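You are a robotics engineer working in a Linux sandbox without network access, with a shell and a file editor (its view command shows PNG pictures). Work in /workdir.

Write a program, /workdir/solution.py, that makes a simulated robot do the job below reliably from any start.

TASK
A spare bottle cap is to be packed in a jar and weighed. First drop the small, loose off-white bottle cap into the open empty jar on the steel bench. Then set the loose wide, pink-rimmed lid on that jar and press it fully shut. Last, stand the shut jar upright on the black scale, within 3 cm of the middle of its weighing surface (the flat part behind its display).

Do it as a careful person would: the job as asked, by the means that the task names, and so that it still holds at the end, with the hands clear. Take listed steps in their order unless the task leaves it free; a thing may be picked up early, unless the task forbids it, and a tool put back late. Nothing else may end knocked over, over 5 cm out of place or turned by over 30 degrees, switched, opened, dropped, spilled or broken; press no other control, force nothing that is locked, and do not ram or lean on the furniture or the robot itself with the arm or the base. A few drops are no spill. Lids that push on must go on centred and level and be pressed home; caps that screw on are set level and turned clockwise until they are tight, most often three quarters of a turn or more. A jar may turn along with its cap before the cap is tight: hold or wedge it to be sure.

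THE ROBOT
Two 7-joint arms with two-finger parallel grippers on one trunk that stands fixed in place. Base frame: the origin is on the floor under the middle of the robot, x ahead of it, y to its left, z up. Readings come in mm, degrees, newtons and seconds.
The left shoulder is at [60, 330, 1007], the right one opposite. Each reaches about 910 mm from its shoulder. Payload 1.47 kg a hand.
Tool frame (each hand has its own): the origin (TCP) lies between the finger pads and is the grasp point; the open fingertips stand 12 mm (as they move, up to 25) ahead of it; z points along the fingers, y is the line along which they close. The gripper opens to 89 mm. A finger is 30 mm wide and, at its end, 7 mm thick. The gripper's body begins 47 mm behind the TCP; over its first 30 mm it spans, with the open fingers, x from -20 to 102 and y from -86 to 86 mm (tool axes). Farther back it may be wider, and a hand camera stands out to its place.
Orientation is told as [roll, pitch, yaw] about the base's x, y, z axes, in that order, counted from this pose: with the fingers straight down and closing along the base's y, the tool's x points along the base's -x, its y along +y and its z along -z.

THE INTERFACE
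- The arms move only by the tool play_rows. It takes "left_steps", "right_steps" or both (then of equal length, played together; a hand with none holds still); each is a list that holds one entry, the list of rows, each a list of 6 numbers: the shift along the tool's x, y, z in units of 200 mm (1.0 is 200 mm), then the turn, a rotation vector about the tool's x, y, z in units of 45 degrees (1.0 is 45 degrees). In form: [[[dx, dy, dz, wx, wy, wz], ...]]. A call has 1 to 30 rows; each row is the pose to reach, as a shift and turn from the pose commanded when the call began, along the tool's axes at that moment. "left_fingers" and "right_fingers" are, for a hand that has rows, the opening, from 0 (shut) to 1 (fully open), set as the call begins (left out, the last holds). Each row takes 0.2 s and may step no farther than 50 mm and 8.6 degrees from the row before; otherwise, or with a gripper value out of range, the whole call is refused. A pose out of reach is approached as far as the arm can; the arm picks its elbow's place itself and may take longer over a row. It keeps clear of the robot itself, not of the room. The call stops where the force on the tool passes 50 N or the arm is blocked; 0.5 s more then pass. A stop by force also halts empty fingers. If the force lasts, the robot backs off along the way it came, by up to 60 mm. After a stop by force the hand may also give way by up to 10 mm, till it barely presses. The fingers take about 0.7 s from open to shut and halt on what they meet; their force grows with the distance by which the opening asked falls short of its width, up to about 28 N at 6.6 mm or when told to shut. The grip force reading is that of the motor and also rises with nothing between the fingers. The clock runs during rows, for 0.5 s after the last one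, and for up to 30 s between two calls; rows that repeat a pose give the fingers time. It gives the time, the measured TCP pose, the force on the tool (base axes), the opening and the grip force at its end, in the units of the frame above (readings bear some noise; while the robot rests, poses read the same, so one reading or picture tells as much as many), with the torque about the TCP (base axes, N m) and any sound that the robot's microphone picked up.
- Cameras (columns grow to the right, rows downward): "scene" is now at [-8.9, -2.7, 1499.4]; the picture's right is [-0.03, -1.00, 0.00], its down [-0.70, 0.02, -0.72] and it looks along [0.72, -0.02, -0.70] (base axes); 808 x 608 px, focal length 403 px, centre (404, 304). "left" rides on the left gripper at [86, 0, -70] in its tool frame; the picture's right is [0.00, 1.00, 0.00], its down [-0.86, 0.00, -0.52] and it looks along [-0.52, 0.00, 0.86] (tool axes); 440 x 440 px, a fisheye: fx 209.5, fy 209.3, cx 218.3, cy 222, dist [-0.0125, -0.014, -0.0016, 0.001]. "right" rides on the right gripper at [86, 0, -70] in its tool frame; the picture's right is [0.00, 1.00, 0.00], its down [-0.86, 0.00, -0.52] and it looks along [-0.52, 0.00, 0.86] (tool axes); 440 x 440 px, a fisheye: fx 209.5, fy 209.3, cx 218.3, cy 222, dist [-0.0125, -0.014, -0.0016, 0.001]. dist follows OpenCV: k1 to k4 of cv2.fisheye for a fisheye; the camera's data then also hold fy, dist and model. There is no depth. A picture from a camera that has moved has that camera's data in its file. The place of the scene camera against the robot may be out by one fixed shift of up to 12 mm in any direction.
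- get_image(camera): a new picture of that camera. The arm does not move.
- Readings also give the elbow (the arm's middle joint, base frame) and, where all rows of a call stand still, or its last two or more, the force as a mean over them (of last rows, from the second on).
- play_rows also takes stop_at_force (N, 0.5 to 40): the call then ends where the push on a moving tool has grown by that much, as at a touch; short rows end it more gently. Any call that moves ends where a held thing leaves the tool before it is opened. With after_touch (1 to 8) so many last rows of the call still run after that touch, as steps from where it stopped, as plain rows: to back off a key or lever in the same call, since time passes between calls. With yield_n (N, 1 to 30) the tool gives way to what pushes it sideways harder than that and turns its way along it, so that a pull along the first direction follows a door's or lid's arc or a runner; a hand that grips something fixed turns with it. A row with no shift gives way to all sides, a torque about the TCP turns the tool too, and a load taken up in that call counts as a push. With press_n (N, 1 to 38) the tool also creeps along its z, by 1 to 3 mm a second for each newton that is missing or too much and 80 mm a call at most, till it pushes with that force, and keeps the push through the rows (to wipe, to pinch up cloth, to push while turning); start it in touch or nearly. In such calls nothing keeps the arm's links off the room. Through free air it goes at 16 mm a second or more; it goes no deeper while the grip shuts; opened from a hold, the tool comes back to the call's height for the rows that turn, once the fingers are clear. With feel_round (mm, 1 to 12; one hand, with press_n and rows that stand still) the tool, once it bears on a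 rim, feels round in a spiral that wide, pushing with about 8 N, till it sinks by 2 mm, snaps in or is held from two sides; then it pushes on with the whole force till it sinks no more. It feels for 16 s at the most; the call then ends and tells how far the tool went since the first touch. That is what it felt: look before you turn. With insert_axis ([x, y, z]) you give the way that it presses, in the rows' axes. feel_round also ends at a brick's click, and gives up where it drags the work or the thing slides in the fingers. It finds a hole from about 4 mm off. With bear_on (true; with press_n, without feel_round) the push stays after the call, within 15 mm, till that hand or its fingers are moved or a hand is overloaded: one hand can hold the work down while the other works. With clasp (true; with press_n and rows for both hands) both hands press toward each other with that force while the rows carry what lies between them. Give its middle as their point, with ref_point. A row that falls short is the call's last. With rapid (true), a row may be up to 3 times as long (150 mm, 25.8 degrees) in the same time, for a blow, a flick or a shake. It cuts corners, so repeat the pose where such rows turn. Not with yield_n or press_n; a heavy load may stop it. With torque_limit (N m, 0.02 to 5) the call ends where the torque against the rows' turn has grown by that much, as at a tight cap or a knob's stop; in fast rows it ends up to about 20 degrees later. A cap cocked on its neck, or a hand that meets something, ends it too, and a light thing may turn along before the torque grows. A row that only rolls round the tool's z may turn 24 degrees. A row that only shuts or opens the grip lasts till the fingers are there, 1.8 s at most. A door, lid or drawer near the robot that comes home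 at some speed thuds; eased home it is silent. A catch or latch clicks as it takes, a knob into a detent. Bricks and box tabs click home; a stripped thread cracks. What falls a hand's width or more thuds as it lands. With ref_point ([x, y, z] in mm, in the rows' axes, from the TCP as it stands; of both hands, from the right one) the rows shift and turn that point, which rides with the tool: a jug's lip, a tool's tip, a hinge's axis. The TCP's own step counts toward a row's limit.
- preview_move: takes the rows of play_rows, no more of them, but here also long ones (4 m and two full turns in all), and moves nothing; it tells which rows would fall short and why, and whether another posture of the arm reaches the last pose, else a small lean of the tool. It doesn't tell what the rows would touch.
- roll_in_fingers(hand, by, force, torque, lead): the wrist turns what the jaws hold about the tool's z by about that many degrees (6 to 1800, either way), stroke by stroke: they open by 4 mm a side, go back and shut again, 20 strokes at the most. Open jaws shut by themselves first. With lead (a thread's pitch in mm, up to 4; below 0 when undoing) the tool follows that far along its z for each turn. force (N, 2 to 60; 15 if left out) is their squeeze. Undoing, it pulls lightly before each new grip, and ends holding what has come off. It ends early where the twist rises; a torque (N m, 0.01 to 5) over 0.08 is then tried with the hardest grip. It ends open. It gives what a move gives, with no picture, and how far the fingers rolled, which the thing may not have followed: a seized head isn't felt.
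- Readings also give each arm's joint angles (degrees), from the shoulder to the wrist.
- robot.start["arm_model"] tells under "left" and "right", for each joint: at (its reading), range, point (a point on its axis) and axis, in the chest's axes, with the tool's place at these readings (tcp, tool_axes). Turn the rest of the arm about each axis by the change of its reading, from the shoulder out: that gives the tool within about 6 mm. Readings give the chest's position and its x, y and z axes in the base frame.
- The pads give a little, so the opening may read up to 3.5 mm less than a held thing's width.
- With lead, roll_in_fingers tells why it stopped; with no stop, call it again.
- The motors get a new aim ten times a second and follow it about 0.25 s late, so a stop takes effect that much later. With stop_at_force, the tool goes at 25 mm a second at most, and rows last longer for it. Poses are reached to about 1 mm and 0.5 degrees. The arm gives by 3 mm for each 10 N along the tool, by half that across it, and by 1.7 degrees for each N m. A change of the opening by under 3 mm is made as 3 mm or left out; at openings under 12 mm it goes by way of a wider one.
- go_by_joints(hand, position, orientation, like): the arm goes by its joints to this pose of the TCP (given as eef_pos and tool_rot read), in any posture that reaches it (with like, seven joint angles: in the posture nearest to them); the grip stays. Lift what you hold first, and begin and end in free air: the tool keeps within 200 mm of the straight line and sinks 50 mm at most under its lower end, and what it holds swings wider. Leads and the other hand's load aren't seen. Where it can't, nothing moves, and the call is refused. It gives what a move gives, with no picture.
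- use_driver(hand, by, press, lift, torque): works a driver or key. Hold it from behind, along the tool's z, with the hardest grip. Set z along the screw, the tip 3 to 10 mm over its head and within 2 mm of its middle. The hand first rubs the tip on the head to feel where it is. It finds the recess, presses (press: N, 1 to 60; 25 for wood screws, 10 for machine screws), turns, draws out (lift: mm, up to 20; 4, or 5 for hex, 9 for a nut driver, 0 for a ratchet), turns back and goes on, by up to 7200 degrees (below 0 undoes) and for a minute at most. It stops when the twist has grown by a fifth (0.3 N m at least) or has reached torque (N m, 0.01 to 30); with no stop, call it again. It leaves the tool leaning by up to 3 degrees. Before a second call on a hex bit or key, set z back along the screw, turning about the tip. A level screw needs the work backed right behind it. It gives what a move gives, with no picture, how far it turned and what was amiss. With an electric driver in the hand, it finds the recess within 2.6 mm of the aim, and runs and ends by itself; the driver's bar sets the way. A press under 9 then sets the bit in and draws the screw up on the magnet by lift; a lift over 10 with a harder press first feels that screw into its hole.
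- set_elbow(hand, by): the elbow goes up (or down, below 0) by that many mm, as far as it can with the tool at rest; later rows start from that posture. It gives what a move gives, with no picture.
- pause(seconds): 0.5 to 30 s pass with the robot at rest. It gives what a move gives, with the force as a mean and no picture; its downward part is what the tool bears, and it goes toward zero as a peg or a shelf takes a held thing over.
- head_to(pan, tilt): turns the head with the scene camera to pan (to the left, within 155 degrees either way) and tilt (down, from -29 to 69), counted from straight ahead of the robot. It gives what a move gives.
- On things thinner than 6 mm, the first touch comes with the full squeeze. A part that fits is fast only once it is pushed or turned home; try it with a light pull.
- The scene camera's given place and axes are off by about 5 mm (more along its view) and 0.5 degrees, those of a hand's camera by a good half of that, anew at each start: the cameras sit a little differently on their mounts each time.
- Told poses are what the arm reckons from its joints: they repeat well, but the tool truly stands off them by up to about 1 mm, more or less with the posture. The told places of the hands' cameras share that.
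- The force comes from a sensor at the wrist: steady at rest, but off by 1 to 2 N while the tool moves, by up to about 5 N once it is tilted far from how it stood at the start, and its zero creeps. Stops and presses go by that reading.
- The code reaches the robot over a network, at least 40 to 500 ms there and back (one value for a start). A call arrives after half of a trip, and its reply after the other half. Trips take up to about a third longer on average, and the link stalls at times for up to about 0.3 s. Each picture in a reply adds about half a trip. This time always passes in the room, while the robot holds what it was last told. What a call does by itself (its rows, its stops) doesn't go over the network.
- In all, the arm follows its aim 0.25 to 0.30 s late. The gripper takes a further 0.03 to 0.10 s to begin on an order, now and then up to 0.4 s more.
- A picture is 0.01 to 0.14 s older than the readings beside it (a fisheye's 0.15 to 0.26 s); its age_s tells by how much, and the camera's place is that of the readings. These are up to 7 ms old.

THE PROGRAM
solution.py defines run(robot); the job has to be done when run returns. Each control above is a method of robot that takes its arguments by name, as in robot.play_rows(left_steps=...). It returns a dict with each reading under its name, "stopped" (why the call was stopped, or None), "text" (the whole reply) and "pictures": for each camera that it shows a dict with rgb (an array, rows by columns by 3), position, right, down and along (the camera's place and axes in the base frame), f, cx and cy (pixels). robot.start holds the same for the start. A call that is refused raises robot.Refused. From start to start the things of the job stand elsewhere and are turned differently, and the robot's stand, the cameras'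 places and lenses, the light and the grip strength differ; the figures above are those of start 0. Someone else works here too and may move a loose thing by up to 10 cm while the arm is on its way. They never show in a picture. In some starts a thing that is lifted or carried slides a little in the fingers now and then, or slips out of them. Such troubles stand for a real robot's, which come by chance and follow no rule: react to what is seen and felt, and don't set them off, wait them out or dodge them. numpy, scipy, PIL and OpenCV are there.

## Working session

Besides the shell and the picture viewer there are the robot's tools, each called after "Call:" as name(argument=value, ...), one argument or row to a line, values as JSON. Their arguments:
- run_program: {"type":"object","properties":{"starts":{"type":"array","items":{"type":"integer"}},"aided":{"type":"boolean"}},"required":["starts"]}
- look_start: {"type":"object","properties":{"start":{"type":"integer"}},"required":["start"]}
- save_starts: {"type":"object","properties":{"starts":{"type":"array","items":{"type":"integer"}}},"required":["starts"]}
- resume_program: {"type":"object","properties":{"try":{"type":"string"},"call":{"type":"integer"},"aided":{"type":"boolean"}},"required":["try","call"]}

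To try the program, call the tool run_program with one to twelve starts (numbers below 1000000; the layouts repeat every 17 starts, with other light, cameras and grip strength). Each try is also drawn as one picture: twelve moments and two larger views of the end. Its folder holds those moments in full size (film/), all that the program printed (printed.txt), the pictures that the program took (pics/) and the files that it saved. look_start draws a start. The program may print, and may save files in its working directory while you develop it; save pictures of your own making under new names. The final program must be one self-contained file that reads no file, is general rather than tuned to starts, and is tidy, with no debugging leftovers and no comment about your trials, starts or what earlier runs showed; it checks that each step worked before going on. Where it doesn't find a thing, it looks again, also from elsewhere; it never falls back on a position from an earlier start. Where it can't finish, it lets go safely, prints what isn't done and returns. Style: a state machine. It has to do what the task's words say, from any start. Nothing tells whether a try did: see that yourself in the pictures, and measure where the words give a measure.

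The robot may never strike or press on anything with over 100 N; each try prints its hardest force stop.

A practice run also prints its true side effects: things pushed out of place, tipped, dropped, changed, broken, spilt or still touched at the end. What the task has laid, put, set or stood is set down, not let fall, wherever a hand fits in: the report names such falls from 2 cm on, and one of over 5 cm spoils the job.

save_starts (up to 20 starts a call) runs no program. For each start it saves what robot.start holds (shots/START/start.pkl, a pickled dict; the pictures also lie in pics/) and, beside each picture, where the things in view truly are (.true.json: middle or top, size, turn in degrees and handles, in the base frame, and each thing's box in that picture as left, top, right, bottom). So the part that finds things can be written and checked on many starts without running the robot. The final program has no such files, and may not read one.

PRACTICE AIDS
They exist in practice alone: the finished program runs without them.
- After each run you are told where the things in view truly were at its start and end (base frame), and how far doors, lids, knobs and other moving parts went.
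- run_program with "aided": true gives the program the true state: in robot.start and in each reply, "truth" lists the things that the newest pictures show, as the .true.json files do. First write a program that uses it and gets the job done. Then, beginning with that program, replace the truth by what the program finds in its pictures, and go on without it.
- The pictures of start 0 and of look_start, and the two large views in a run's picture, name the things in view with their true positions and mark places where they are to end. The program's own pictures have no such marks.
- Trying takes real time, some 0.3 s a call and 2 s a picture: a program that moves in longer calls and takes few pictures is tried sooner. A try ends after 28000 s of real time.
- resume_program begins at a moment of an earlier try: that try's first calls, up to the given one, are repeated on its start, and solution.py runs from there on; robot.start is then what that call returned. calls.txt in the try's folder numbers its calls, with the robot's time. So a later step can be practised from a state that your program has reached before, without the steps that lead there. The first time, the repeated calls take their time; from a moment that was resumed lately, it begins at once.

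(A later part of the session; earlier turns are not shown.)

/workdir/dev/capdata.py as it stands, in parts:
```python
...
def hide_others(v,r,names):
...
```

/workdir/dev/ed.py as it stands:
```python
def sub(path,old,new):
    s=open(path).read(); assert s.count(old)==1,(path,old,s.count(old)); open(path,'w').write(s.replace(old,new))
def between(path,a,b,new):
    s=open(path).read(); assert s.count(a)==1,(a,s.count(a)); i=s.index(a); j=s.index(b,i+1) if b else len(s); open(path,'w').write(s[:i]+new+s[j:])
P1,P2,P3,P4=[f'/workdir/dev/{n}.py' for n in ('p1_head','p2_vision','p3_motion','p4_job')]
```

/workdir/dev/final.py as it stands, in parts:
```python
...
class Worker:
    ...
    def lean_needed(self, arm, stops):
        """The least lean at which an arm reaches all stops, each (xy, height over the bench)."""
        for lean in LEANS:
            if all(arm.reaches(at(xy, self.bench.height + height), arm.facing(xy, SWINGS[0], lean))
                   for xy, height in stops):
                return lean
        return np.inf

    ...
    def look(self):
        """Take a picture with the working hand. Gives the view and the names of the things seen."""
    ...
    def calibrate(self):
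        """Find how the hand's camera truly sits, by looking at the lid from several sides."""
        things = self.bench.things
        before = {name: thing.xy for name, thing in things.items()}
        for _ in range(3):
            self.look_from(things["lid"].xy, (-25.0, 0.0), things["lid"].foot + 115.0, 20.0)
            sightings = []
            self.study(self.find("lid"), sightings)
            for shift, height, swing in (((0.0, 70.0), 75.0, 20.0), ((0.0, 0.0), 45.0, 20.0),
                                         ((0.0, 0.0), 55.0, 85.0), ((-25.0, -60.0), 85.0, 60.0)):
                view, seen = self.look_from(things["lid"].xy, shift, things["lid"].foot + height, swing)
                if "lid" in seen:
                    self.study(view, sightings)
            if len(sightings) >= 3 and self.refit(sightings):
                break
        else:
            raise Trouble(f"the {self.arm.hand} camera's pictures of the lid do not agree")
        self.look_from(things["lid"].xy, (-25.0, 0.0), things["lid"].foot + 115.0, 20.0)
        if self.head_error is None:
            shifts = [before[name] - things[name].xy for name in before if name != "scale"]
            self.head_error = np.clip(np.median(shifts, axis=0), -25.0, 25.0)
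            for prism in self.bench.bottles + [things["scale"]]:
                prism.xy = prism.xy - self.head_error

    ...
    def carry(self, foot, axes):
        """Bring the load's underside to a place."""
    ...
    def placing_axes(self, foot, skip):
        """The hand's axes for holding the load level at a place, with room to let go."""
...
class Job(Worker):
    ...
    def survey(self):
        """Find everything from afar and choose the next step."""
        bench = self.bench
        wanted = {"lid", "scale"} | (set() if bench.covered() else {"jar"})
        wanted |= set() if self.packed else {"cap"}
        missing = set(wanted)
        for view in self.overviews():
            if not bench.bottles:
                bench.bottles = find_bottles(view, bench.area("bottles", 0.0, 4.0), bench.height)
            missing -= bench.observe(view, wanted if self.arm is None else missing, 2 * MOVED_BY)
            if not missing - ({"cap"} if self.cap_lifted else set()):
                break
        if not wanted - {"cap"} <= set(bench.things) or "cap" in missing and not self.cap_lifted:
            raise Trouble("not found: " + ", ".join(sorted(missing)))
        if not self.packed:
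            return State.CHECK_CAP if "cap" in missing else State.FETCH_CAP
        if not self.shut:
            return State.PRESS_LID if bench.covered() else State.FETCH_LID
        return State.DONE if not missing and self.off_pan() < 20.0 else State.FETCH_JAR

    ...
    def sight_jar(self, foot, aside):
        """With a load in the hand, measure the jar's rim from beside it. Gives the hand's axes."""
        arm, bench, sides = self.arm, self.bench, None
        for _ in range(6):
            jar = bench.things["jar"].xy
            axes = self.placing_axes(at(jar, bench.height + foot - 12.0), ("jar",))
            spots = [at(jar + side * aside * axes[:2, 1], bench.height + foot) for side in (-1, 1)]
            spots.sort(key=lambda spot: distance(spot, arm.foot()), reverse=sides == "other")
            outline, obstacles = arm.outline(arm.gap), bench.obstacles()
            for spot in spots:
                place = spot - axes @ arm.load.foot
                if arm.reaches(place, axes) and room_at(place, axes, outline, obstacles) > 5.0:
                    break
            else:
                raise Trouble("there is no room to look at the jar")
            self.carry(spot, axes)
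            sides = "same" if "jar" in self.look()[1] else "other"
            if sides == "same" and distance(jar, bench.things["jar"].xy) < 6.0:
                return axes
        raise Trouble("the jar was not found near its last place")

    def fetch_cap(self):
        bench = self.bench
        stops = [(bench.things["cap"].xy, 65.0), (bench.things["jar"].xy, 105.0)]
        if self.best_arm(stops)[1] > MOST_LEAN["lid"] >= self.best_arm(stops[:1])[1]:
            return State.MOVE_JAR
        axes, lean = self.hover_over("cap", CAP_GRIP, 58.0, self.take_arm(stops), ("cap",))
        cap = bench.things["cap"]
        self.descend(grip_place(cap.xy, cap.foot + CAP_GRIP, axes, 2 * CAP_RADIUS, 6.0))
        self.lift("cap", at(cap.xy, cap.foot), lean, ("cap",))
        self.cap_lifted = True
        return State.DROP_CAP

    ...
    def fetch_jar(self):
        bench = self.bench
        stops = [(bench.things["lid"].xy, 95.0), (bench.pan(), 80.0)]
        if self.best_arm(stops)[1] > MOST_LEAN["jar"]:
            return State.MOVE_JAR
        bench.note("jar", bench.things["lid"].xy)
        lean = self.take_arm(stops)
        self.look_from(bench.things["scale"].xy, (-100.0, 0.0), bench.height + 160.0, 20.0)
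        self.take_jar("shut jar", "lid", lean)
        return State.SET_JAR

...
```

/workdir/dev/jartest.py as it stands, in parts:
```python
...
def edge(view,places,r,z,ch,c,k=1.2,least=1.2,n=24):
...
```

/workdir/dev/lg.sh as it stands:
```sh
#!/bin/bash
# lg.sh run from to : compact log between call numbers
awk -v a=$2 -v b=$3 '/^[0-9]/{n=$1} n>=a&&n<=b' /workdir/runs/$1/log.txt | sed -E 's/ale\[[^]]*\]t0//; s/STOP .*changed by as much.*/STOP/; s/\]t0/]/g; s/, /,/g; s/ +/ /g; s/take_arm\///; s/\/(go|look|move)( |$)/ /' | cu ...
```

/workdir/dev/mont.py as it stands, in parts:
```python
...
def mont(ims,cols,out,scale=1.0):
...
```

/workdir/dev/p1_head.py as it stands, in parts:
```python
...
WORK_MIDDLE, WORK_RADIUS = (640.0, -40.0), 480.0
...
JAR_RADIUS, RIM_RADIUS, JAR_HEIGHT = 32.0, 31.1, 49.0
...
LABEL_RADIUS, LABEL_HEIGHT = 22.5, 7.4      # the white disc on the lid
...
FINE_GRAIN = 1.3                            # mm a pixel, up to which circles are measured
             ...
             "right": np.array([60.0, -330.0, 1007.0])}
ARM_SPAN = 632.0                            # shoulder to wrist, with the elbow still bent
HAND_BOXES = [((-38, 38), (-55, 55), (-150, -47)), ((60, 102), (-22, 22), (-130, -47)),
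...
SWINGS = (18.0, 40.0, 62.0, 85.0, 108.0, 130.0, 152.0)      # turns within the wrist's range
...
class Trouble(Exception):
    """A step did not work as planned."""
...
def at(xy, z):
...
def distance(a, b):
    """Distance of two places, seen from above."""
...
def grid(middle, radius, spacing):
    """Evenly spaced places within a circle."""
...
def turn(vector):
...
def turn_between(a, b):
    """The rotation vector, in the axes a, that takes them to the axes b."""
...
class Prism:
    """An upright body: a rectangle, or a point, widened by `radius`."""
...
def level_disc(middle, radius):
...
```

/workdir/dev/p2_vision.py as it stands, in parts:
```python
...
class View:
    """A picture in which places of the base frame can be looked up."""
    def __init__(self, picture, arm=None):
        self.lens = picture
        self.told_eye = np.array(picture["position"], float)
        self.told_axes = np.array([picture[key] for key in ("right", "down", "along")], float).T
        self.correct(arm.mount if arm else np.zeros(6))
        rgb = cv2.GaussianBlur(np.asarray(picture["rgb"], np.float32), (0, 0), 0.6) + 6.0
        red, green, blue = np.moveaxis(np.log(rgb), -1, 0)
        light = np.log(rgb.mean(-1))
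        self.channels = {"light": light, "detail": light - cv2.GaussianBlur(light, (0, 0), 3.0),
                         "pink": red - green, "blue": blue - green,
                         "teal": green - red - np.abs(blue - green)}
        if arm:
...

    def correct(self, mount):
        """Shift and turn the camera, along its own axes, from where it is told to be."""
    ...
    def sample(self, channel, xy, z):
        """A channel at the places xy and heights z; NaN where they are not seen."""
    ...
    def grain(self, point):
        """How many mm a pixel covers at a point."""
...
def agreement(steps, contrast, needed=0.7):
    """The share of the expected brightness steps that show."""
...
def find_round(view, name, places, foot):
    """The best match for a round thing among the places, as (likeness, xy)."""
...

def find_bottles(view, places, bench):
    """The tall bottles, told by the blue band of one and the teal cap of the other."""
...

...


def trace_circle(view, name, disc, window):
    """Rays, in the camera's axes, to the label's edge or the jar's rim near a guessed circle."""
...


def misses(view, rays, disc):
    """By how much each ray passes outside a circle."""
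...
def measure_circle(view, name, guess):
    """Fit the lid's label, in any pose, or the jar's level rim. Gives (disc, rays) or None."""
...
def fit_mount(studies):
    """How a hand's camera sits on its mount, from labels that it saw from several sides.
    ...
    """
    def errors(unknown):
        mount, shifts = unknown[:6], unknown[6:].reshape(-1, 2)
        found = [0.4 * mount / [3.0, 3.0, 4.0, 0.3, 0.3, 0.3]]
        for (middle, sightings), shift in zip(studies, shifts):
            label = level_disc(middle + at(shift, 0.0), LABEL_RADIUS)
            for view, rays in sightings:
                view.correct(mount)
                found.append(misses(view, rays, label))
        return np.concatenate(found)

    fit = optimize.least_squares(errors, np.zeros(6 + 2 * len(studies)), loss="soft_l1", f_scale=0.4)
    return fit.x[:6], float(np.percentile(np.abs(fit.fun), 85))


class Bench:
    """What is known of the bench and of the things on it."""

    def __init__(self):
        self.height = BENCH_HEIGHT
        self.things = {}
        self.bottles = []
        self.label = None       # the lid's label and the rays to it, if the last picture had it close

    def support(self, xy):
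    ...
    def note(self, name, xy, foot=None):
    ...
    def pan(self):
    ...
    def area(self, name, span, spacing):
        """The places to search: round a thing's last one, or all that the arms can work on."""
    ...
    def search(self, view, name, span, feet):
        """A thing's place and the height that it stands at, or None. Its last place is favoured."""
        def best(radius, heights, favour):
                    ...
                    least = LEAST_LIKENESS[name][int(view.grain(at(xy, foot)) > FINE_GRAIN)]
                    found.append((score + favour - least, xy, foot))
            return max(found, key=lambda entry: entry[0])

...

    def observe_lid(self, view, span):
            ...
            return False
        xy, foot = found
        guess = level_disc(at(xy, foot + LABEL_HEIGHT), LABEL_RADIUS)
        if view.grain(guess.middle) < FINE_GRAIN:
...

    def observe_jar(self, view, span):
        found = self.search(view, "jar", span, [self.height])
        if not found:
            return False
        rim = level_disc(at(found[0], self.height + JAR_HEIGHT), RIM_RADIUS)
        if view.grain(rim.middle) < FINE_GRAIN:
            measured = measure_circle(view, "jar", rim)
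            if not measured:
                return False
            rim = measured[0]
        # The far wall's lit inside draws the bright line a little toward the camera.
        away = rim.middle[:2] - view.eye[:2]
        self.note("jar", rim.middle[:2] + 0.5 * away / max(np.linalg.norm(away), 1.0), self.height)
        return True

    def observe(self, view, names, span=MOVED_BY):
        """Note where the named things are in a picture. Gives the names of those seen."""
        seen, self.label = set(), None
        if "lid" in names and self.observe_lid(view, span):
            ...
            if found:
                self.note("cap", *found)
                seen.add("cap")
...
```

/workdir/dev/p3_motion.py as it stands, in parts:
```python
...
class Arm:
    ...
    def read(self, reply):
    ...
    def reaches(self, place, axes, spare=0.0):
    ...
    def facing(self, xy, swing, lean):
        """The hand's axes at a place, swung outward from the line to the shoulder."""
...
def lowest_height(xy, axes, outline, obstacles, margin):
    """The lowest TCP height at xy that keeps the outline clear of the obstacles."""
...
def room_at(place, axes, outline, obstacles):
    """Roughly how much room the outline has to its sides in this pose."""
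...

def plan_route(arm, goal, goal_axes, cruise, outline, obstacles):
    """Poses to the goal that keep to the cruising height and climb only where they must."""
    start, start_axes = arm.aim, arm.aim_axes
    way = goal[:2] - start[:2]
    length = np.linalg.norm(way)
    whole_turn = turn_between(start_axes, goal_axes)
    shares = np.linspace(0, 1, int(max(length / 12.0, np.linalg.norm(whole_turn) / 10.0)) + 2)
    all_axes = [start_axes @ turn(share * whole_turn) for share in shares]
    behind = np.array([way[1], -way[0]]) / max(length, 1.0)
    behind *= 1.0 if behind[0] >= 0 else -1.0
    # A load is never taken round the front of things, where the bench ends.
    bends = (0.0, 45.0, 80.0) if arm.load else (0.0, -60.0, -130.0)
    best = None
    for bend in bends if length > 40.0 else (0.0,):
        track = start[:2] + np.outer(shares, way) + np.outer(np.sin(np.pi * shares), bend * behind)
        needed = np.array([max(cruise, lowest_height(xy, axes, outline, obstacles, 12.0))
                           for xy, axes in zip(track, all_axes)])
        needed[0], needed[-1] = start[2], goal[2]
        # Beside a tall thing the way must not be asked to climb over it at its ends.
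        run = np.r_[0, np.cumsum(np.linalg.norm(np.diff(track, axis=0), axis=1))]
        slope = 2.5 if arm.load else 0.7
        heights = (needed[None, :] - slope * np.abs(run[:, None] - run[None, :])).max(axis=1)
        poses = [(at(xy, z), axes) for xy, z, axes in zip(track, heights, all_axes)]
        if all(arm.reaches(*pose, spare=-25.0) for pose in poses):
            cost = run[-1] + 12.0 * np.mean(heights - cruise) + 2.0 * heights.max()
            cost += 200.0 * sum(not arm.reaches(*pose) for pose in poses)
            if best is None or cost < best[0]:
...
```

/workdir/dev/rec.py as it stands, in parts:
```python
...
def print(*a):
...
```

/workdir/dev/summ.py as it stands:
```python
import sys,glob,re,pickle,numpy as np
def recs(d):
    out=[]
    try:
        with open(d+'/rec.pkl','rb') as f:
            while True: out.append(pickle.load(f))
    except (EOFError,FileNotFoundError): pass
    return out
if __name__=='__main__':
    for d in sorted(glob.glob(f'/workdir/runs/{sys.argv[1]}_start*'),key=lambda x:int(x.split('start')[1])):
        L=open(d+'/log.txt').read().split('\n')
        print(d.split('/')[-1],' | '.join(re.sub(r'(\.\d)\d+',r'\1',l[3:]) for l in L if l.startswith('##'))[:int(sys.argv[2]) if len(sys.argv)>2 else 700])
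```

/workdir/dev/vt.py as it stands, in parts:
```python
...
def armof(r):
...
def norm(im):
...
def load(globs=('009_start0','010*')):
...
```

```bash
cd /workdir; dev/lg.sh 013_start109 35 46 170 | grep -v PIC | sed -E 's/ t[0-9.]+ / /; s/ F\[[^]]*\]//';  dev/lg.sh 013_start109 108 117 170 | sed -E 's/ t[0-9.]+ / /'; python3 - <<'E'
import sys,cv2,numpy as np
sys.path.insert(0,'dev')
from summ import recs
from mont import mont
ims=[]
for r in recs('runs/013_start109'):
    if 29<=r['n']<=44 or 73<=r['n']<=78:
        im=cv2.cvtColor(r['pic']['rgb'],cv2.COLOR_RGB2BGR)[40:340,40:400].copy()
        cv2.putText(im,f"{r['n']} "+r['tag'].split('/')[0],(4,290),0,0.6,(0,255,255),1); ims.append(im)
mont(ims[:8],4,'pics/show.png',1.0)
E
```

```text
35 check_cap/hover_over r [674.4,37.3,999.0] [0.1,-12.0,12.9] g88.8 
 saw jar[678. 36.2] lid[673.6 -61. ]h3.5t1.4 missed ['cap'] l0.84 j0.73 c0.32
37 check_cap/hover_over r [674.8,35.2,957.9] [0.1,-12.0,12.9] g88.8 
 saw lid[674.1 -60.4]h2.6t1.4 missed ['cap','jar'] l0.83 j0.59 j0.59 c0.22 c0.34
39 check_cap/hover_over/find/look_from r [618.7,25.6,1031.0] [0.3,-6.0,10.8] g88.8 
 saw jar[676. 36.1] lid[672.2 -60.9]h2.5t0.6 missed ['cap'] l0.79 j0.60 j0.60 c0.32
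41 check_cap/hover_over r [672.7,35.4,1003.2] [-0.1,-11.8,12.5] g88.8 
 saw jar[678. 36.2] lid[673.3 -61. ]h3.9t0.9 missed ['cap'] l0.84 j0.65 c0.32
43 check_cap/hover_over r [675.0,35.3,957.9] [-0.1,-11.9,12.5] g88.8 
 saw lid[673.7 -60.3]h2.3t1.4 missed ['cap','jar'] l0.79 j0.62 j0.62 c0.18 c0.32
45 check_cap/hover_over/find/look_from r [618.5,24.5,1029.9] [0.1,-6.1,10.8] g88.8 
 saw jar[677.4 36. ] lid[672.9 -61.5]h3.1t1.2 missed ['cap'] l0.80 j0.62 j0.62 c0.28
108 check_cap/hover_over l [637.3,41.3,1006.4] [0.1,-2.9,-8.3] F[0.4,0.2,-0.3] g88.8 
109 check_cap/hover_over/find PIC left lid[999,-60,1248] jar[676,37,905] 
 saw jar[633.8 43. ] lid[626.7 -53.2]h5.0t0.5 missed ['cap'] l0.81 j0.56 j0.56 c0.33
110 check_cap/hover_over l [633.0,43.0,955.7] [0.1,-3.0,-8.8] F[0.2,0.0,0.0] g88.8 
111 check_cap/hover_over/find PIC left lid[673,-60,885] jar[676,37,905] 
 saw jar[635.6 43.3] lid[626.3 -52.4]h5.1t0.7 missed ['cap'] l0.52 l0.52 l0.11 j0.58 j0.58 c0.33
112 check_cap l [635.1,43.6,966.3] [0.0,-3.2,-8.8] F[0.4,0.1,-0.3] g0.0 
113 check_cap/set_gap l [635.0,43.6,966.2] [0.0,-3.2,-8.8] F[0.5,0.1,-0.2] g0.0 
114 check_cap/lower l [635.3,43.3,952.8] [0.0,-3.2,-8.8] F[0.3,0.3,0.4] g0.0 STOP
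115 check_cap/lower l [635.6,42.9,952.8] [0.0,-3.2,-8.8] F[0.3,0.2,0.6] g0.0 STOP
116 check_cap/rise l [634.7,42.9,974.4] [0.0,-3.2,-8.8] F[0.3,0.2,-0.3] g0.0 
## CHECK_CAP: the cap was not felt in the jar
117 recover/let_go/rise l [635.5,43.6,989.3] [0.0,-3.2,-8.8] F[0.4,0.0,-0.4] g0.0 
```

View /workdir/pics/show.png

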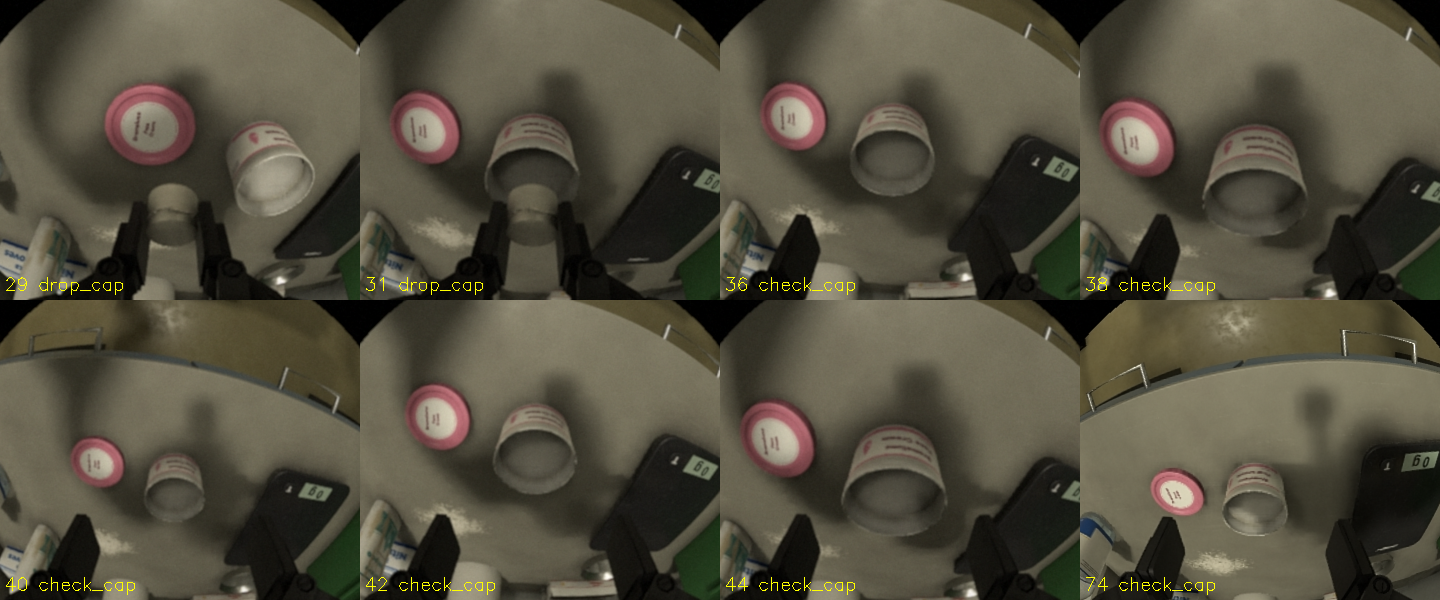

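```bash
cd /workdir; grep -h "mount" runs/013_start*/log.txt | tr -s ' ' | awk '{printf "%s;", $0} NR%3==0{print ""}'; echo; dev/lg.sh 013_start109 5 17 150 | grep -v PIC | sed -E 's/ t[0-9.]+ / /; s/ F\[[^]]*\]//; s/missed.*//'; dev/lg.sh 013_start109 63 73 150 | grep -v PIC | sed -E 's/ t[0-9.]+ / /; s/ F\[[^]]*\]//; s/missed.*//'
```

```text
 mount [ 1.7 -1.4 -2.6 -0.2 -0. -0.4] 0.22 [5]; mount [ 1.8 -1.4 -2.5 -0.2 -0.1 -0.4] 0.22 [5, 3]; mount [ 2.2 -0.7 0.8 0.1 0.2 -0.2] 0.3 [5];
 mount [ 1.1 -0. 3.1 -0.1 -0. 0.1] 0.29 [5]; mount [0.9 0.2 3. 0. 0. 0. ] 0.28 [5, 3]; mount [-1.5 -2.4 7.5 -0.1 0.1 -0. ] 0.22 [5];
 mount [-1.7 -2. 7. -0.1 0.2 -0. ] 0.23 [5, 3]; mount [ 1. 2. -4.4 -0.4 0.1 -0. ] 0.27 [5]; mount [-1.4 -0.6 0.5 -0.7 0. -0.1] 0.3 [5];
 mount [-1.7 -0. 0.2 -0.4 0.1 -0.2] 0.36 [5, 3]; mount [-5.1 -0.8 -5.4 -0.1 0. -0.3] 0.3 [5]; mount [ 2.1 0.8 2.2 -0.1 -0.1 -0.5] 0.21 [5];
 mount [ 2.3 1.1 1.8 -0.1 -0.2 -0.5] 0.21 [5, 3]; mount [ 0.3 1.5 -0.6 -0.3 0.2 -0.1] 0.23 [5]; mount [ 1.1 0.1 2.7 -0.3 0.3 -0. ] 0.21 [5];
 mount [ 1.4 0.3 2.6 -0.3 0.2 -0.1] 0.23 [5, 3]; mount [ 0.1 -0.3 -6.3 -0.4 0.4 0.1] 0.28 [5]; mount [ 3. 0.7 5.9 -0.3 0.2 0. ] 0.26 [5];
 mount [ 2.9 0.4 5.7 -0.5 0.2 0.1] 0.28 [5, 3]; mount [-0.9 -1.8 11.2 -0.2 0.3 0.1] 0.22 [5]; mount [-1.1 -1.7 10.9 -0.2 0.4 0.1] 0.25 [5, 3];
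 mount [-0.1 -0.4 2.5 -0.1 -0.4 -0.4] 0.33 [5]; mount [-0.3 -0.7 2.6 -0.2 -0.3 -0.3] 0.38 [5, 3]; mount [ 0. 0.4 -4.5 -0. 0. 0.1] 0.27 [5];
 mount [ 2.6 6.3 1.4 1.1 0.1 -0.6] 0.43 [5]; mount [ 0.9 -37.4 -33.4 -0.2 0.3 -0.8] 0.28 [3]; mount [ 0.2 -0.1 -0.1 0.2 0.1 0.3] 0.25 [5];
 mount [ 0.8 -1. 0.5 -0.1 -0. 0.3] 0.35 [5, 3]; mount [-2.9 2.3 -1.7 -0.1 -0.3 -0.2] 0.26 [5]; mount [-3.1 2.1 -1.6 -0.2 -0.2 -0.1] 0.27 [5, 3];
 mount [ 0.3 0.4 -3.9 -0.4 -0.3 0.3] 0.29 [5];
5 fetch_cap/enter r [419.8,-165.0,1138.5] [-0.2,0.3,-5.3] g88.8 
6 fetch_cap/calibrate/look_from r [646.1,-67.7,993.6] [0.1,0.2,3.3] g88.8 
 saw cap[ 660.5 -164. ] jar[673.6 33.4] lid[670.1 -64.2]h0.7t0.9 
 saw cap[ 660. -164.] jar[673.8 34.2] lid[669.6 -63.9]h2.4t0.3 
9 fetch_cap/calibrate/look_from r [673.9,-133.7,956.3] [-0.1,0.0,3.7] g88.8 
 saw cap[ 660.5 -165. ] lid[670.2 -64.8]h0.7t0.3 
11 fetch_cap/calibrate/look_from r [669.7,-64.8,948.5] [-0.1,0.0,3.8] g88.8 
 saw cap[ 659.5 -163.5] jar[672.6 32.6] lid[669.8 -64.3]h0.1t0.1 
13 fetch_cap/calibrate/look_from r [669.7,-63.7,935.3] [-0.1,0.0,-61.5] g88.8 
 saw cap[ 659. -159.] jar[672.5 38.4] lid[668.5 -58.6]h1.1t0.4 
15 fetch_cap/calibrate/look_from r [683.3,5.4,965.2] [-0.1,-17.8,-35.9] g88.8 
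 saw cap[ 657. -158.] jar[671.1 37. ] lid[668.1 -60. ]h-0.5t0.6 
 mount [ 2.6 6.3 1.4 1.1 0.1 -0.6] 0.43 [5]
17 fetch_cap/calibrate/look_from r [642.3,-62.1,995.4] [0.1,0.0,3.9] g88.8 
63 check_cap/enter l [420.5,37.5,1138.7] [0.3,0.0,-9.0] g88.8 
64 check_cap/calibrate/look_from l [645.6,-54.3,996.4] [0.2,-8.9,-12.6] g88.8 
 saw jar[677.5 34.9] lid[674.4 -61.5]h-1.0t0.4 
 saw jar[677. 34.4] lid[674.2 -62.2]h-1.3t0.4 
67 check_cap/calibrate/look_from l [688.8,6.4,953.4] [0.2,-8.8,-12.6] g88.8 
 saw jar[676.1 35. ] lid[674. -61.9]h-2.2t0.2 
69 check_cap/calibrate/look_from l [674.2,-61.6,952.4] [-0.1,-11.9,-12.4] g88.8 
 saw lid[675.9 -62.2]h-0.1t0.5 
 mount [ 0.9 -37.4 -33.4 -0.2 0.3 -0.8] 0.28 [3]
71 check_cap/calibrate/look_from l [651.6,-56.1,995.5] [-0.1,-11.9,-12.4] g88.8 
 saw jar[627.2 46.2] lid[626. -50.3]h-0.6t0.4 
73 check_cap/hover_over l [625.0,46.4,1007.9] [-0.1,-6.2,-8.9] g88.8 
```

```bash
cd /workdir; cat > dev/mounttest.py <<'E'
exec(open('/workdir/dev/capdata.py').read())
import re,os
def label_of(r,mount=None,foot=None):
    a=armof(r)
    if mount is not None: a.mount=mount
    v=View(r['pic'],a); c=np.array(r['T']['lid'],float); f=c[2]-4.7
    s,xy=find_round(v,'lid',grid(c,15,3.),f)
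    return v,(measure_circle(v,'lid',level_disc(at(xy,f+7.4),22.5)) if v.grain(c)<1.3 else None)
def fitm(studies,k,sig):
    def errors(u):
        mount,shifts=u[:6],u[6:].reshape(-1,2); found=[mount/sig]
        for (middle,S),shift in zip(studies,shifts):
            label=level_disc(middle+at(shift,0.),LABEL_RADIUS)
            for v,rays in S:
                v.correct(mount); m=misses(v,rays,label)
                found.append(k*m/np.sqrt(len(m)*(1+np.abs(m)/0.6)))
        return np.concatenate(found)
    return optimize.least_squares(errors,np.zeros(6+2*len(studies))).x[:6]
CASES=[]
R=load(('012*','013*'))
for st in sorted({r['start'] for r in R}):
    Rs=[r for r in R if r['start']==st and r['cam']!='scene']
    for cam in ('right','left'):
        Q=[r for r in Rs if r['cam']==cam]
        cal=[r for r in Q if 'calibrate' in r['tag']][1:-1]
        if not cal: continue
        S=[(v,m[1]) for v,m in map(label_of,cal) if m]; c=np.array(cal[0]['T']['lid'],float); c[2]=887.4 if c[2]<900 else 880+43.4+7.4
        studies=[(c,S)]
        fl=[r for r in Q if r['tag'].startswith('fetch_lid') and 'lift' not in r['tag']]
        if fl: studies.append((c,[(v,m[1]) for v,m in map(label_of,fl[:3]) if m]))
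        sight=[r for r in Q if r['tag'].startswith('seat_lid/sight')]; taps=[r for r in Q if '/tap' in r['tag']]
        CASES.append((st,cam,studies,sight[-1] if taps else None,taps[-1] if taps else None,cal[0]))
sig=np.array([2.5,2.5,5,.3,.3,.3])
for name,f in [('old',lambda s:fit_mount(s)[0])]+[(f'k{k}',lambda s,k=k:fitm(s,k,sig)) for k in (3,6,12,24)]:
    off=[];ab=[];M=[]
    for st,cam,studies,sight,tap,first in CASES:
        m=f(studies); M.append(m)
        v,l=label_of(first,m); ab.append(l[0].middle-studies[0][0])
        if tap:
            a=armof(sight); a.mount=m; v=View(sight['pic'],a); hide_others(v,sight,('lid',))
            b=Bench(); b.note('jar',sight['T']['used cream jar'])
            if b.observe_jar(v,20.):
                off.append(label_of(tap,m)[1][0].middle[:2]-b.things['jar'].xy)
    off=np.array(off); ab=np.array(ab); np.set_printoptions(precision=2)
    print(name,'seat off mean',off.mean(0),'rms',np.sqrt((off**2).sum(1).mean()).round(2),'max',np.linalg.norm(off,axis=1).max().round(2),len(off),'abs rms',np.sqrt((ab**2).mean(0)),'max',np.abs(ab).max(0),'mount max',np.abs(M).max(0))
E
time python3 dev/mounttest.py
```

```text
Traceback (most recent call last):
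  File "/workdir/dev/mounttest.py", line 38, in <module>
    v,l=label_of(first,m); ab.append(l[0].middle-studies[0][0])
                                     ~^^^
TypeError: 'NoneType' object is not subscriptable

real	0m8.720s
user	0m6.897s
sys	0m1.412s
```

```bash
cd /workdir; sed -i 's/v,l=label_of(first,m); ab.append(l\[0\].middle-studies\[0\]\[0\])/v,l=label_of(first,m); ab.append(l[0].middle-studies[0][0] if l else np.full(3,20.))/' dev/mounttest.py; time python3 dev/mounttest.py
```

```text
old seat off mean [0.2  0.01] rms 0.68 max 1.17 15 abs rms [5.38 5.39 5.38] max [20. 20. 20.] mount max [ 5.06  6.27 56.72  1.14  0.62  0.58]
k3 seat off mean [ 0.16 -0.11] rms 0.68 max 1.01 15 abs rms [5.42 5.43 5.38] max [20. 20. 20.] mount max [ 4.01  2.97 10.75  0.19  0.15  0.26]
k6 seat off mean [ 0.19 -0.03] rms 0.67 max 1.02 15 abs rms [5.41 5.42 5.38] max [20. 20. 20.] mount max [ 4.56  4.56 19.52  0.4   0.26  0.43]
k12 seat off mean [ 0.19 -0.  ] rms 0.68 max 1.13 15 abs rms [5.4  5.4  5.38] max [20. 20. 20.] mount max [ 4.89 17.73 75.88  0.7   0.36  0.51]
k24 seat off mean [0.19 0.01] rms 0.69 max 1.16 15 abs rms [5.38 5.39 5.38] max [20. 20. 20.] mount max [ 5.03 18.9  80.89  1.02  0.55  0.56]
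real	0m18.388s
user	0m16.989s
sys	0m1.477s
```

```bash
cd /workdir; python3 - <<'E'
exec(open('/workdir/dev/ed.py').read())
between(P2,'    def errors(unknown):','class Bench:','''    def errors(unknown):
        mount, shifts = unknown[:6], unknown[6:].reshape(-1, 2)
        found = []
        for (middle, sightings), shift in zip(studies, shifts):
            label = level_disc(middle + at(shift, 0.0), LABEL_RADIUS)
            for view, rays in sightings:
                view.correct(mount)
                found.append(misses(view, rays, label))
        return found

    def costs(unknown):
        # The rays of one picture share their errors, so together they count for only a few.
        weighed = [3.5 * off / np.sqrt(len(off) * (1.0 + np.abs(off) / 0.6)) for off in errors(unknown)]
        return np.concatenate([unknown[:6] / MOUNT_PLAY, *weighed])

    fit = optimize.least_squares(costs, np.zeros(6 + 2 * len(studies))).x
    return fit[:6], float(np.percentile(np.abs(np.concatenate(errors(fit))), 85))


''')
sub(P1,'ARM_SPAN =','MOUNT_PLAY = (2.5, 2.5, 5.0, 0.3, 0.3, 0.3)  # how far a hand\'s camera usually sits off\nARM_SPAN =')
sub(P2,'''"pink": red - green, "blue": blue - green,
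''','''"pink": red - green, "blue": blue - green, "green": green - (red + blue) / 2,
''')
between(P2,'def find_bottles(','def trace_circle(','''def find_tall_things(view, places, bench):
    """What the hands must keep off: two bottles, told by a blue band and a teal cap, and a green box."""
    def colour(channel, xy, z):
        return view.sample(channel, xy, bench + z) - np.nanmedian(view.channels[channel])

    def strongest(channel, middles, z):
        scores = agreement(colour(channel, middles[:, None] + grid((0, 0), 16.0, 6.0), z), 0.8, needed=1.0)
        return scores.max(), places[np.argmax(scores)]

    found = []
    toward = view.eye[:2] - places
    score, xy = strongest("blue", places + 36.0 * toward / np.linalg.norm(toward, axis=1)[:, None], 32.0)
    if score > 0.35:
        found += [Prism(xy, 47.0, bench, bench + 165.0), Prism(xy, 24.0, bench, bench + 218.0)]
    score, xy = strongest("teal", places, 198.0)
    if score > 0.35:
        found.append(Prism(xy, 42.0, bench, bench + 208.0))
    wide = grid(WORK_MIDDLE, 2 * WORK_RADIUS, 10.0)
    box = wide[(colour("green", wide, 10.0) > 0.4) & (colour("green", wide, 170.0) > 0.4)]
    if len(box) > 100:
        low, high = np.percentile(box, [2.0, 98.0], axis=0)
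        found.append(Prism((low + high) / 2, 35.0, bench, bench + 185.0, (high - low) / 2))
    return found


''')
s=open(P2).read().replace('self.bottles','self.tall_things'); open(P2,'w').write(s)
s=open(P4).read().replace('bench.bottles','bench.tall_things').replace('find_bottles(view, bench.area("bottles", 0.0, 4.0), bench.height)','find_tall_things(view, bench.area(None, 0.0, 4.0), bench.height)'); open(P4,'w').write(s)
between(P3,'def plan_route(',None,'''def plan_route(arm, goal, goal_axes, cruise, outline, obstacles):
    """Poses to the goal that keep to the cruising height and climb only where they must."""
    start, start_axes = arm.aim, arm.aim_axes
    way = goal[:2] - start[:2]
    whole_turn = turn_between(start_axes, goal_axes)
    shares = np.linspace(0, 1, int(max(np.hypot(*way) / 12.0, np.linalg.norm(whole_turn) / 10.0)) + 2)
    all_axes = [start_axes @ turn(share * whole_turn) for share in shares]
    routes = []
    # An empty hand may go round the front of things; a load stays away from the bench's edge.
    for bend in (0.0, 0.2, 0.4) if arm.load else (0.0, -0.25, -0.5):
        track = start[:2] + np.outer(shares, way)
        track[:, 0] += bend * min(abs(way[1]), 260.0) * np.sin(np.pi * shares)
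        run = np.r_[0, np.cumsum(np.linalg.norm(np.diff(track, axis=0), axis=1))]
        needed = np.array([max(cruise, lowest_height(xy, axes, outline, obstacles, 12.0))
                           for xy, axes in zip(track, all_axes)])
        cost = run[-1] * (1.0 + np.mean(needed - cruise) / 10.0)
        needed[0], needed[-1] = start[2], goal[2]
        slope = 2.5 if arm.load else 0.7
        heights = (needed[None, :] - slope * np.abs(run[:, None] - run[None, :])).max(axis=1)
        poses = [(at(xy, z), axes) for xy, z, axes in zip(track, heights, all_axes)]
        if all(arm.reaches(*pose, spare=-25.0) for pose in poses):
            routes.append((cost + 200.0 * sum(not arm.reaches(*pose) for pose in poses), poses))
    if not routes:
        raise Trouble(f"the {arm.hand} hand has no free way")
    return min(routes, key=lambda route: route[0])[1] + [(goal, goal_axes)]
''')
sub(P4,'''            if all(arm.reaches(at(xy, self.bench.height + height), arm.facing(xy, SWINGS[0], lean))
''','''            if all(arm.reaches(at(xy, self.bench.height + height), arm.facing(xy, SWINGS[0], lean), 5.0)
''')
sub(P4,'(bench.pan(), 80.0)]','(bench.pan(), 95.0)]')
# coarse jar
sub(P2,'''        """A thing's place and the height that it stands at, or None. Its last place is favoured."""''',
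'''        """A thing's place, the height that it stands at and whether it showed clearly; or None.

        At its last place, a faint likeness is enough.
        """''')
sub(P2,'found.append((score + favour - least, xy, foot))','found.append((score + favour - least, xy, foot, score > least))')
sub(P2,'''        xy, foot = found
''','''        xy, foot, _ = found
''')
sub(P2,'self.note("cap", *found)','self.note("cap", *found[:2])')
between(P2,'    def observe_jar(','        # The far wall','''    def observe_jar(self, view, span):
        found = self.search(view, "jar", span, [self.height])
        if not found:
            return False
        xy, foot, clear = found
        rim = level_disc(at(xy, foot + JAR_HEIGHT), RIM_RADIUS)
        if view.grain(rim.middle) < FINE_GRAIN:
            self.rim = measure_circle(view, "jar", rim)
        if self.rim:
            rim = self.rim[0]
        elif not clear:
            return False
''')
sub(P2,'seen, self.label = set(), None','seen, self.label, self.rim = set(), None, None')
sub(P2,'''        self.label = None       # the lid's label and the rays to it, if the last picture had it close
''','''        # The lid's label and the jar's rim as (disc, rays), if the last picture gave their measure.
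        self.label = self.rim = None
''')
between(P4,'        arm, bench, sides = self.arm','    def fetch_cap(','''        arm, bench, good = self.arm, self.bench, True
        for attempt in range(6):
            jar = bench.things["jar"].xy
            axes = self.placing_axes(at(jar, bench.height + foot - 12.0), ("jar",))
            spots = [at(jar + side * aside * axes[:2, 1], bench.height + foot) for side in (-1, 1)]
            spots.sort(key=lambda spot: distance(spot, arm.foot()), reverse=not good)
            outline, obstacles = arm.outline(arm.gap), bench.obstacles()
            for spot in spots:
                place = spot - axes @ arm.load.foot
                if arm.reaches(place, axes) and room_at(place, axes, outline, obstacles) > 5.0:
                    break
            else:
                raise Trouble("there is no room to look at the jar")
            self.carry(spot, axes)
            good = "jar" in self.look()[1] and (bench.rim is not None or attempt >= 2)
            if good and distance(jar, bench.things["jar"].xy) < 6.0:
                return axes
        raise Trouble("the jar was not found near its last place")

''')
E
cat > /tmp/v.py <<'E'
exec(open('/workdir/dev/capdata.py').read())
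seen=set()
for r in load(('012*','013*')):
    if r['cam']=='scene' and r['start'] not in seen:
        seen.add(r['start']); T=r['T']; o=T['aloe gel cap'][:2]
        print(r['start'],[(p.xy-o,np.array(p.half)) if p.half[0] else p.xy-o for p in find_tall_things(View(r['pic']),Bench().area(None,0,4.),880.)[1:]])
E
python3 /tmp/v.py | sed 's/array//g; s/  */ /g'; echo "true rel. to cap: mouthwash 68,-110 shampoo 200,-20 box 108,770 half 150,200"
```

```text
012_start0 [([ 78., -108.]), ([218., -20.]), (([120., 777.]), ([140., 155.]))]
012_start1 [([ 66., -120.]), ([218., -32.]), (([125. , 787.3]), ([145. , 172.7]))]
012_start23 [([ 84., -117.]), ([232., -33.]), (([135., 788.]), ([145., 175.]))]
012_start7 [([ 69., -116.]), ([201., -32.]), (([132., 760.]), ([145., 170.]))]
013_start100 [([ 78., -103.]), ([222., -19.]), (([120., 752.]), ([140., 155.]))]
013_start101 [([ 66., -120.]), ([210., -32.]), (([110., 780.]), ([140., 170.]))]
013_start102 [([ 62., -116.]), ([206., -32.]), (([115., 777.]), ([145., 165.]))]
013_start103 [([ 66., -112.]), ([206., -24.]), (([115., 775.]), ([145., 165.]))]
013_start104 [([ 58., -95.]), ([186., -7.]), (([105., 779.]), ([135., 160.]))]
013_start105 [([ 72., -115.]), ([208., -27.]), (([115. , 761.4]), ([135. , 169.6]))]
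013_start106 [([ 70., -117.]), ([210., -29.]), (([115.6, 774. ]), ([135.6, 165. ]))]
013_start107 [([ 70., -103.]), ([214., -15.]), (([120., 806.]), ([140., 175.]))]
013_start108 [([ 72., -113.]), ([208., -25.]), (([125., 788.]), ([145., 175.]))]
013_start109 [([ 73., -112.]), ([213., -28.]), (([101.6, 760. ]), ([135.4, 160. ]))]
013_start110 [([ 78., -117.]), ([222., -29.]), (([140. , 784.7]), ([140. , 170.3]))]
013_start111 [([ 70., -101.]), ([210., -13.]), (([112.2, 790. ]), ([142.2, 165. ]))]
true rel. to cap: mouthwash 68,-110 shampoo 200,-20 box 108,770 half 150,200
```

```bash
cd /workdir; cat dev/build.sh; dev/build.sh rec; wc -l solution.py dev/p*.py; cat dev/p1_head.py
```

```text
#!/bin/bash
# build.sh final | rec
cd /workdir
cat dev/p1_head.py dev/p2_vision.py dev/p3_motion.py dev/p4_job.py > dev/final.py
if [ "$1" = final ]; then cp dev/final.py solution.py; else cat dev/final.py dev/rec.py $2 > solution.py; fi
python3 -m py_compile solution.py && wc -l solution.py
1452 solution.py
  1452 solution.py
   165 dev/p1_head.py
   384 dev/p2_vision.py
   238 dev/p3_motion.py
   606 dev/p4_job.py
  2845 total
"""Pack a bottle cap into a jar, press the lid on and stand the jar on the scale.

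Lengths are in mm, angles in degrees, forces in N; places are in the base frame.
"""
from collections import Counter
from dataclasses import dataclass
from enum import Enum, auto

import cv2
import numpy as np
from scipy import ndimage, optimize, special
from scipy.spatial.transform import Rotation

# Sizes of the workplace and of the things on it.
BENCH_HEIGHT = 880.0                        # nominal; the fingers feel the true height
WORK_MIDDLE, WORK_RADIUS = (640.0, -40.0), 480.0
WORK_DEPTH = (430.0, 880.0)
CAP_RADIUS, CAP_TOP_RADIUS, CAP_HEIGHT = 15.5, 14.2, 25.0
JAR_RADIUS, RIM_RADIUS, JAR_HEIGHT = 32.0, 31.1, 49.0
LID_RADIUS, LID_HEIGHT = 36.0, 9.5
LABEL_RADIUS, LABEL_HEIGHT = 22.5, 7.4      # the white disc on the lid
SEATED_FOOT, SHUT_FOOT = 44.5, 43.4         # the lid's underside above the jar's
JAR_WEIGHT = 0.9
SCALE_HALF, SCALE_HEIGHT = (110.0, 85.0), 18.0
PAN_OFFSET = 18.0                           # from the scale's middle, away from its display
SIZES = {"cap": (CAP_RADIUS, CAP_HEIGHT), "jar": (JAR_RADIUS, JAR_HEIGHT),
         "lid": (LID_RADIUS, LID_HEIGHT), "shut jar": (LID_RADIUS, SHUT_FOOT + LID_HEIGHT)}

# Finding things.
MOVED_BY = 135.0                            # how far from its last place a thing is sought
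LEAST_LIKENESS = {"cap": (0.56, 0.7), "jar": (0.52, 0.5), "lid": (0.55, 0.55)}    # close, far
FINE_GRAIN = 1.3                            # mm a pixel, up to which circles are measured

# The robot.
OPEN_GAP = 88.8
SHOULDERS = {"left": np.array([60.0, 330.0, 1007.0]),
             "right": np.array([60.0, -330.0, 1007.0])}
MOUNT_PLAY = (2.5, 2.5, 5.0, 0.3, 0.3, 0.3)  # how far a hand's camera usually sits off
ARM_SPAN = 632.0                            # shoulder to wrist, with the elbow still bent
HAND_BOXES = [((-38, 38), (-55, 55), (-150, -47)), ((60, 102), (-22, 22), (-130, -47)),
              ((-70, -38), (-22, 22), (-150, -95)), ((-55, 55), (-55, 55), (-260, -150))]
FINGERS_DOWN = np.diag([-1.0, 1.0, -1.0])
UP = np.array([0.0, 0.0, 1.0])

# Taking things.
LEANS = range(0, 31, 3)                     # leaning the fingers outward lengthens the reach
MOST_LEAN = {"cap": 30, "jar": 27, "lid": 18}
SWINGS = (18.0, 40.0, 62.0, 85.0, 108.0, 130.0, 152.0)      # turns within the wrist's range
CAP_GRIP, JAR_GRIP = 10.0, 28.0             # the fingertips' height above a thing's underside
EASY_PLACE = np.array([600.0, -20.0])       # both arms reach it with the fingers upright


class Trouble(Exception):
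    """A step did not work as planned."""


# ---------------------------------------------------------------- geometry

def at(xy, z):
    return np.array([xy[0], xy[1], z], float)


def distance(a, b):
    """Distance of two places, seen from above."""
    return float(np.hypot(a[0] - b[0], a[1] - b[1]))


def heading(angle):
    angle = np.radians(angle)
    return np.stack([np.cos(angle), np.sin(angle)], -1)


def around(count):
    """Evenly spread directions in the plane."""
    return heading(np.arange(count) * 360.0 / count)


def grid(middle, radius, spacing):
    """Evenly spaced places within a circle."""
    ticks = np.arange(-(radius // spacing), radius // spacing + 1) * spacing
    shifts = np.stack(np.meshgrid(ticks, ticks), -1).reshape(-1, 2)
    return np.asarray(middle)[:2] + shifts[np.linalg.norm(shifts, axis=1) <= radius]


def turn(vector):
    return Rotation.from_rotvec(vector, degrees=True).as_matrix()


def turn_between(a, b):
    """The rotation vector, in the axes a, that takes them to the axes b."""
    return Rotation.from_matrix(a.T @ b).as_rotvec(degrees=True)


def tool_axes(yaw, lean=0.0):
    """The hand turned by yaw, its fingers leaning away from its camera."""
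    return turn([0, 0, yaw]) @ turn([0, -lean, 0]) @ FINGERS_DOWN


def tip_length(gap):
    """How far the fingertips stand ahead of the TCP; they swing on links."""
    return np.sqrt(55.0 ** 2 - (35.5 - (OPEN_GAP - gap) / 2) ** 2) - 30.0


def tip_depth(axes, gap):
    """How far the lowest corner of the fingertips lies under the TCP."""
    return -axes[2, 2] * tip_length(gap) + 15.0 * abs(axes[2, 0])


def grip_place(xy, tips, axes, gap, pinch=3.0):
    """The TCP with the tips at height `tips` and the pads, `pinch` up, over xy."""
    pads = axes[:2, 2] * (tip_length(gap) - pinch)
    return at(np.asarray(xy)[:2] - pads, tips + tip_depth(axes, gap))


def finger_boxes(gap):
    """The fingers as boxes (x, y and z ranges) in the tool's frame."""
    tip, inner = tip_length(gap), gap / 2
    parts = ((7, (tip - 10, tip)), (15, (tip - 55, tip - 10)), (42, (-90, -42)))
    return [((-15, 15), (side * inner, side * (inner + width)), z)
            for side in (-1, 1) for width, z in parts]


def box_points(box, spacing):
    ticks = [np.linspace(a, b, int(abs(b - a) // spacing) + 2) for a, b in box]
    return np.stack(np.meshgrid(*ticks), -1).reshape(-1, 3)


@dataclass
class Prism:
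    """An upright body: a rectangle, or a point, widened by `radius`."""
    xy: np.ndarray
    radius: float
    foot: float
    top: float
    half: tuple = (0.0, 0.0)
    yaw: float = 0.0

    def sides(self):
        return heading([self.yaw, self.yaw + 90])

    def gap_to(self, points):
        local = (points[..., :2] - self.xy) @ self.sides().T
        return np.linalg.norm(np.maximum(np.abs(local) - self.half, 0), axis=-1) - self.radius

    def corners(self):
        ways = heading(np.arange(10.0, 360.0, 20.0))
        ring = self.xy + (np.sign(ways) * self.half + ways * self.radius) @ self.sides()
        return np.array([at(xy, z) for xy in ring for z in (self.foot, self.top)])


@dataclass
class Disc:
    """A circle in space; the z of its axes stands on its plane."""
    middle: np.ndarray
    radius: float
    axes: np.ndarray

    def tilt(self):
        return float(np.degrees(np.arccos(np.clip(self.axes[2, 2], -1, 1))))


def level_disc(middle, radius):
    return Disc(middle, radius, np.eye(3))
```

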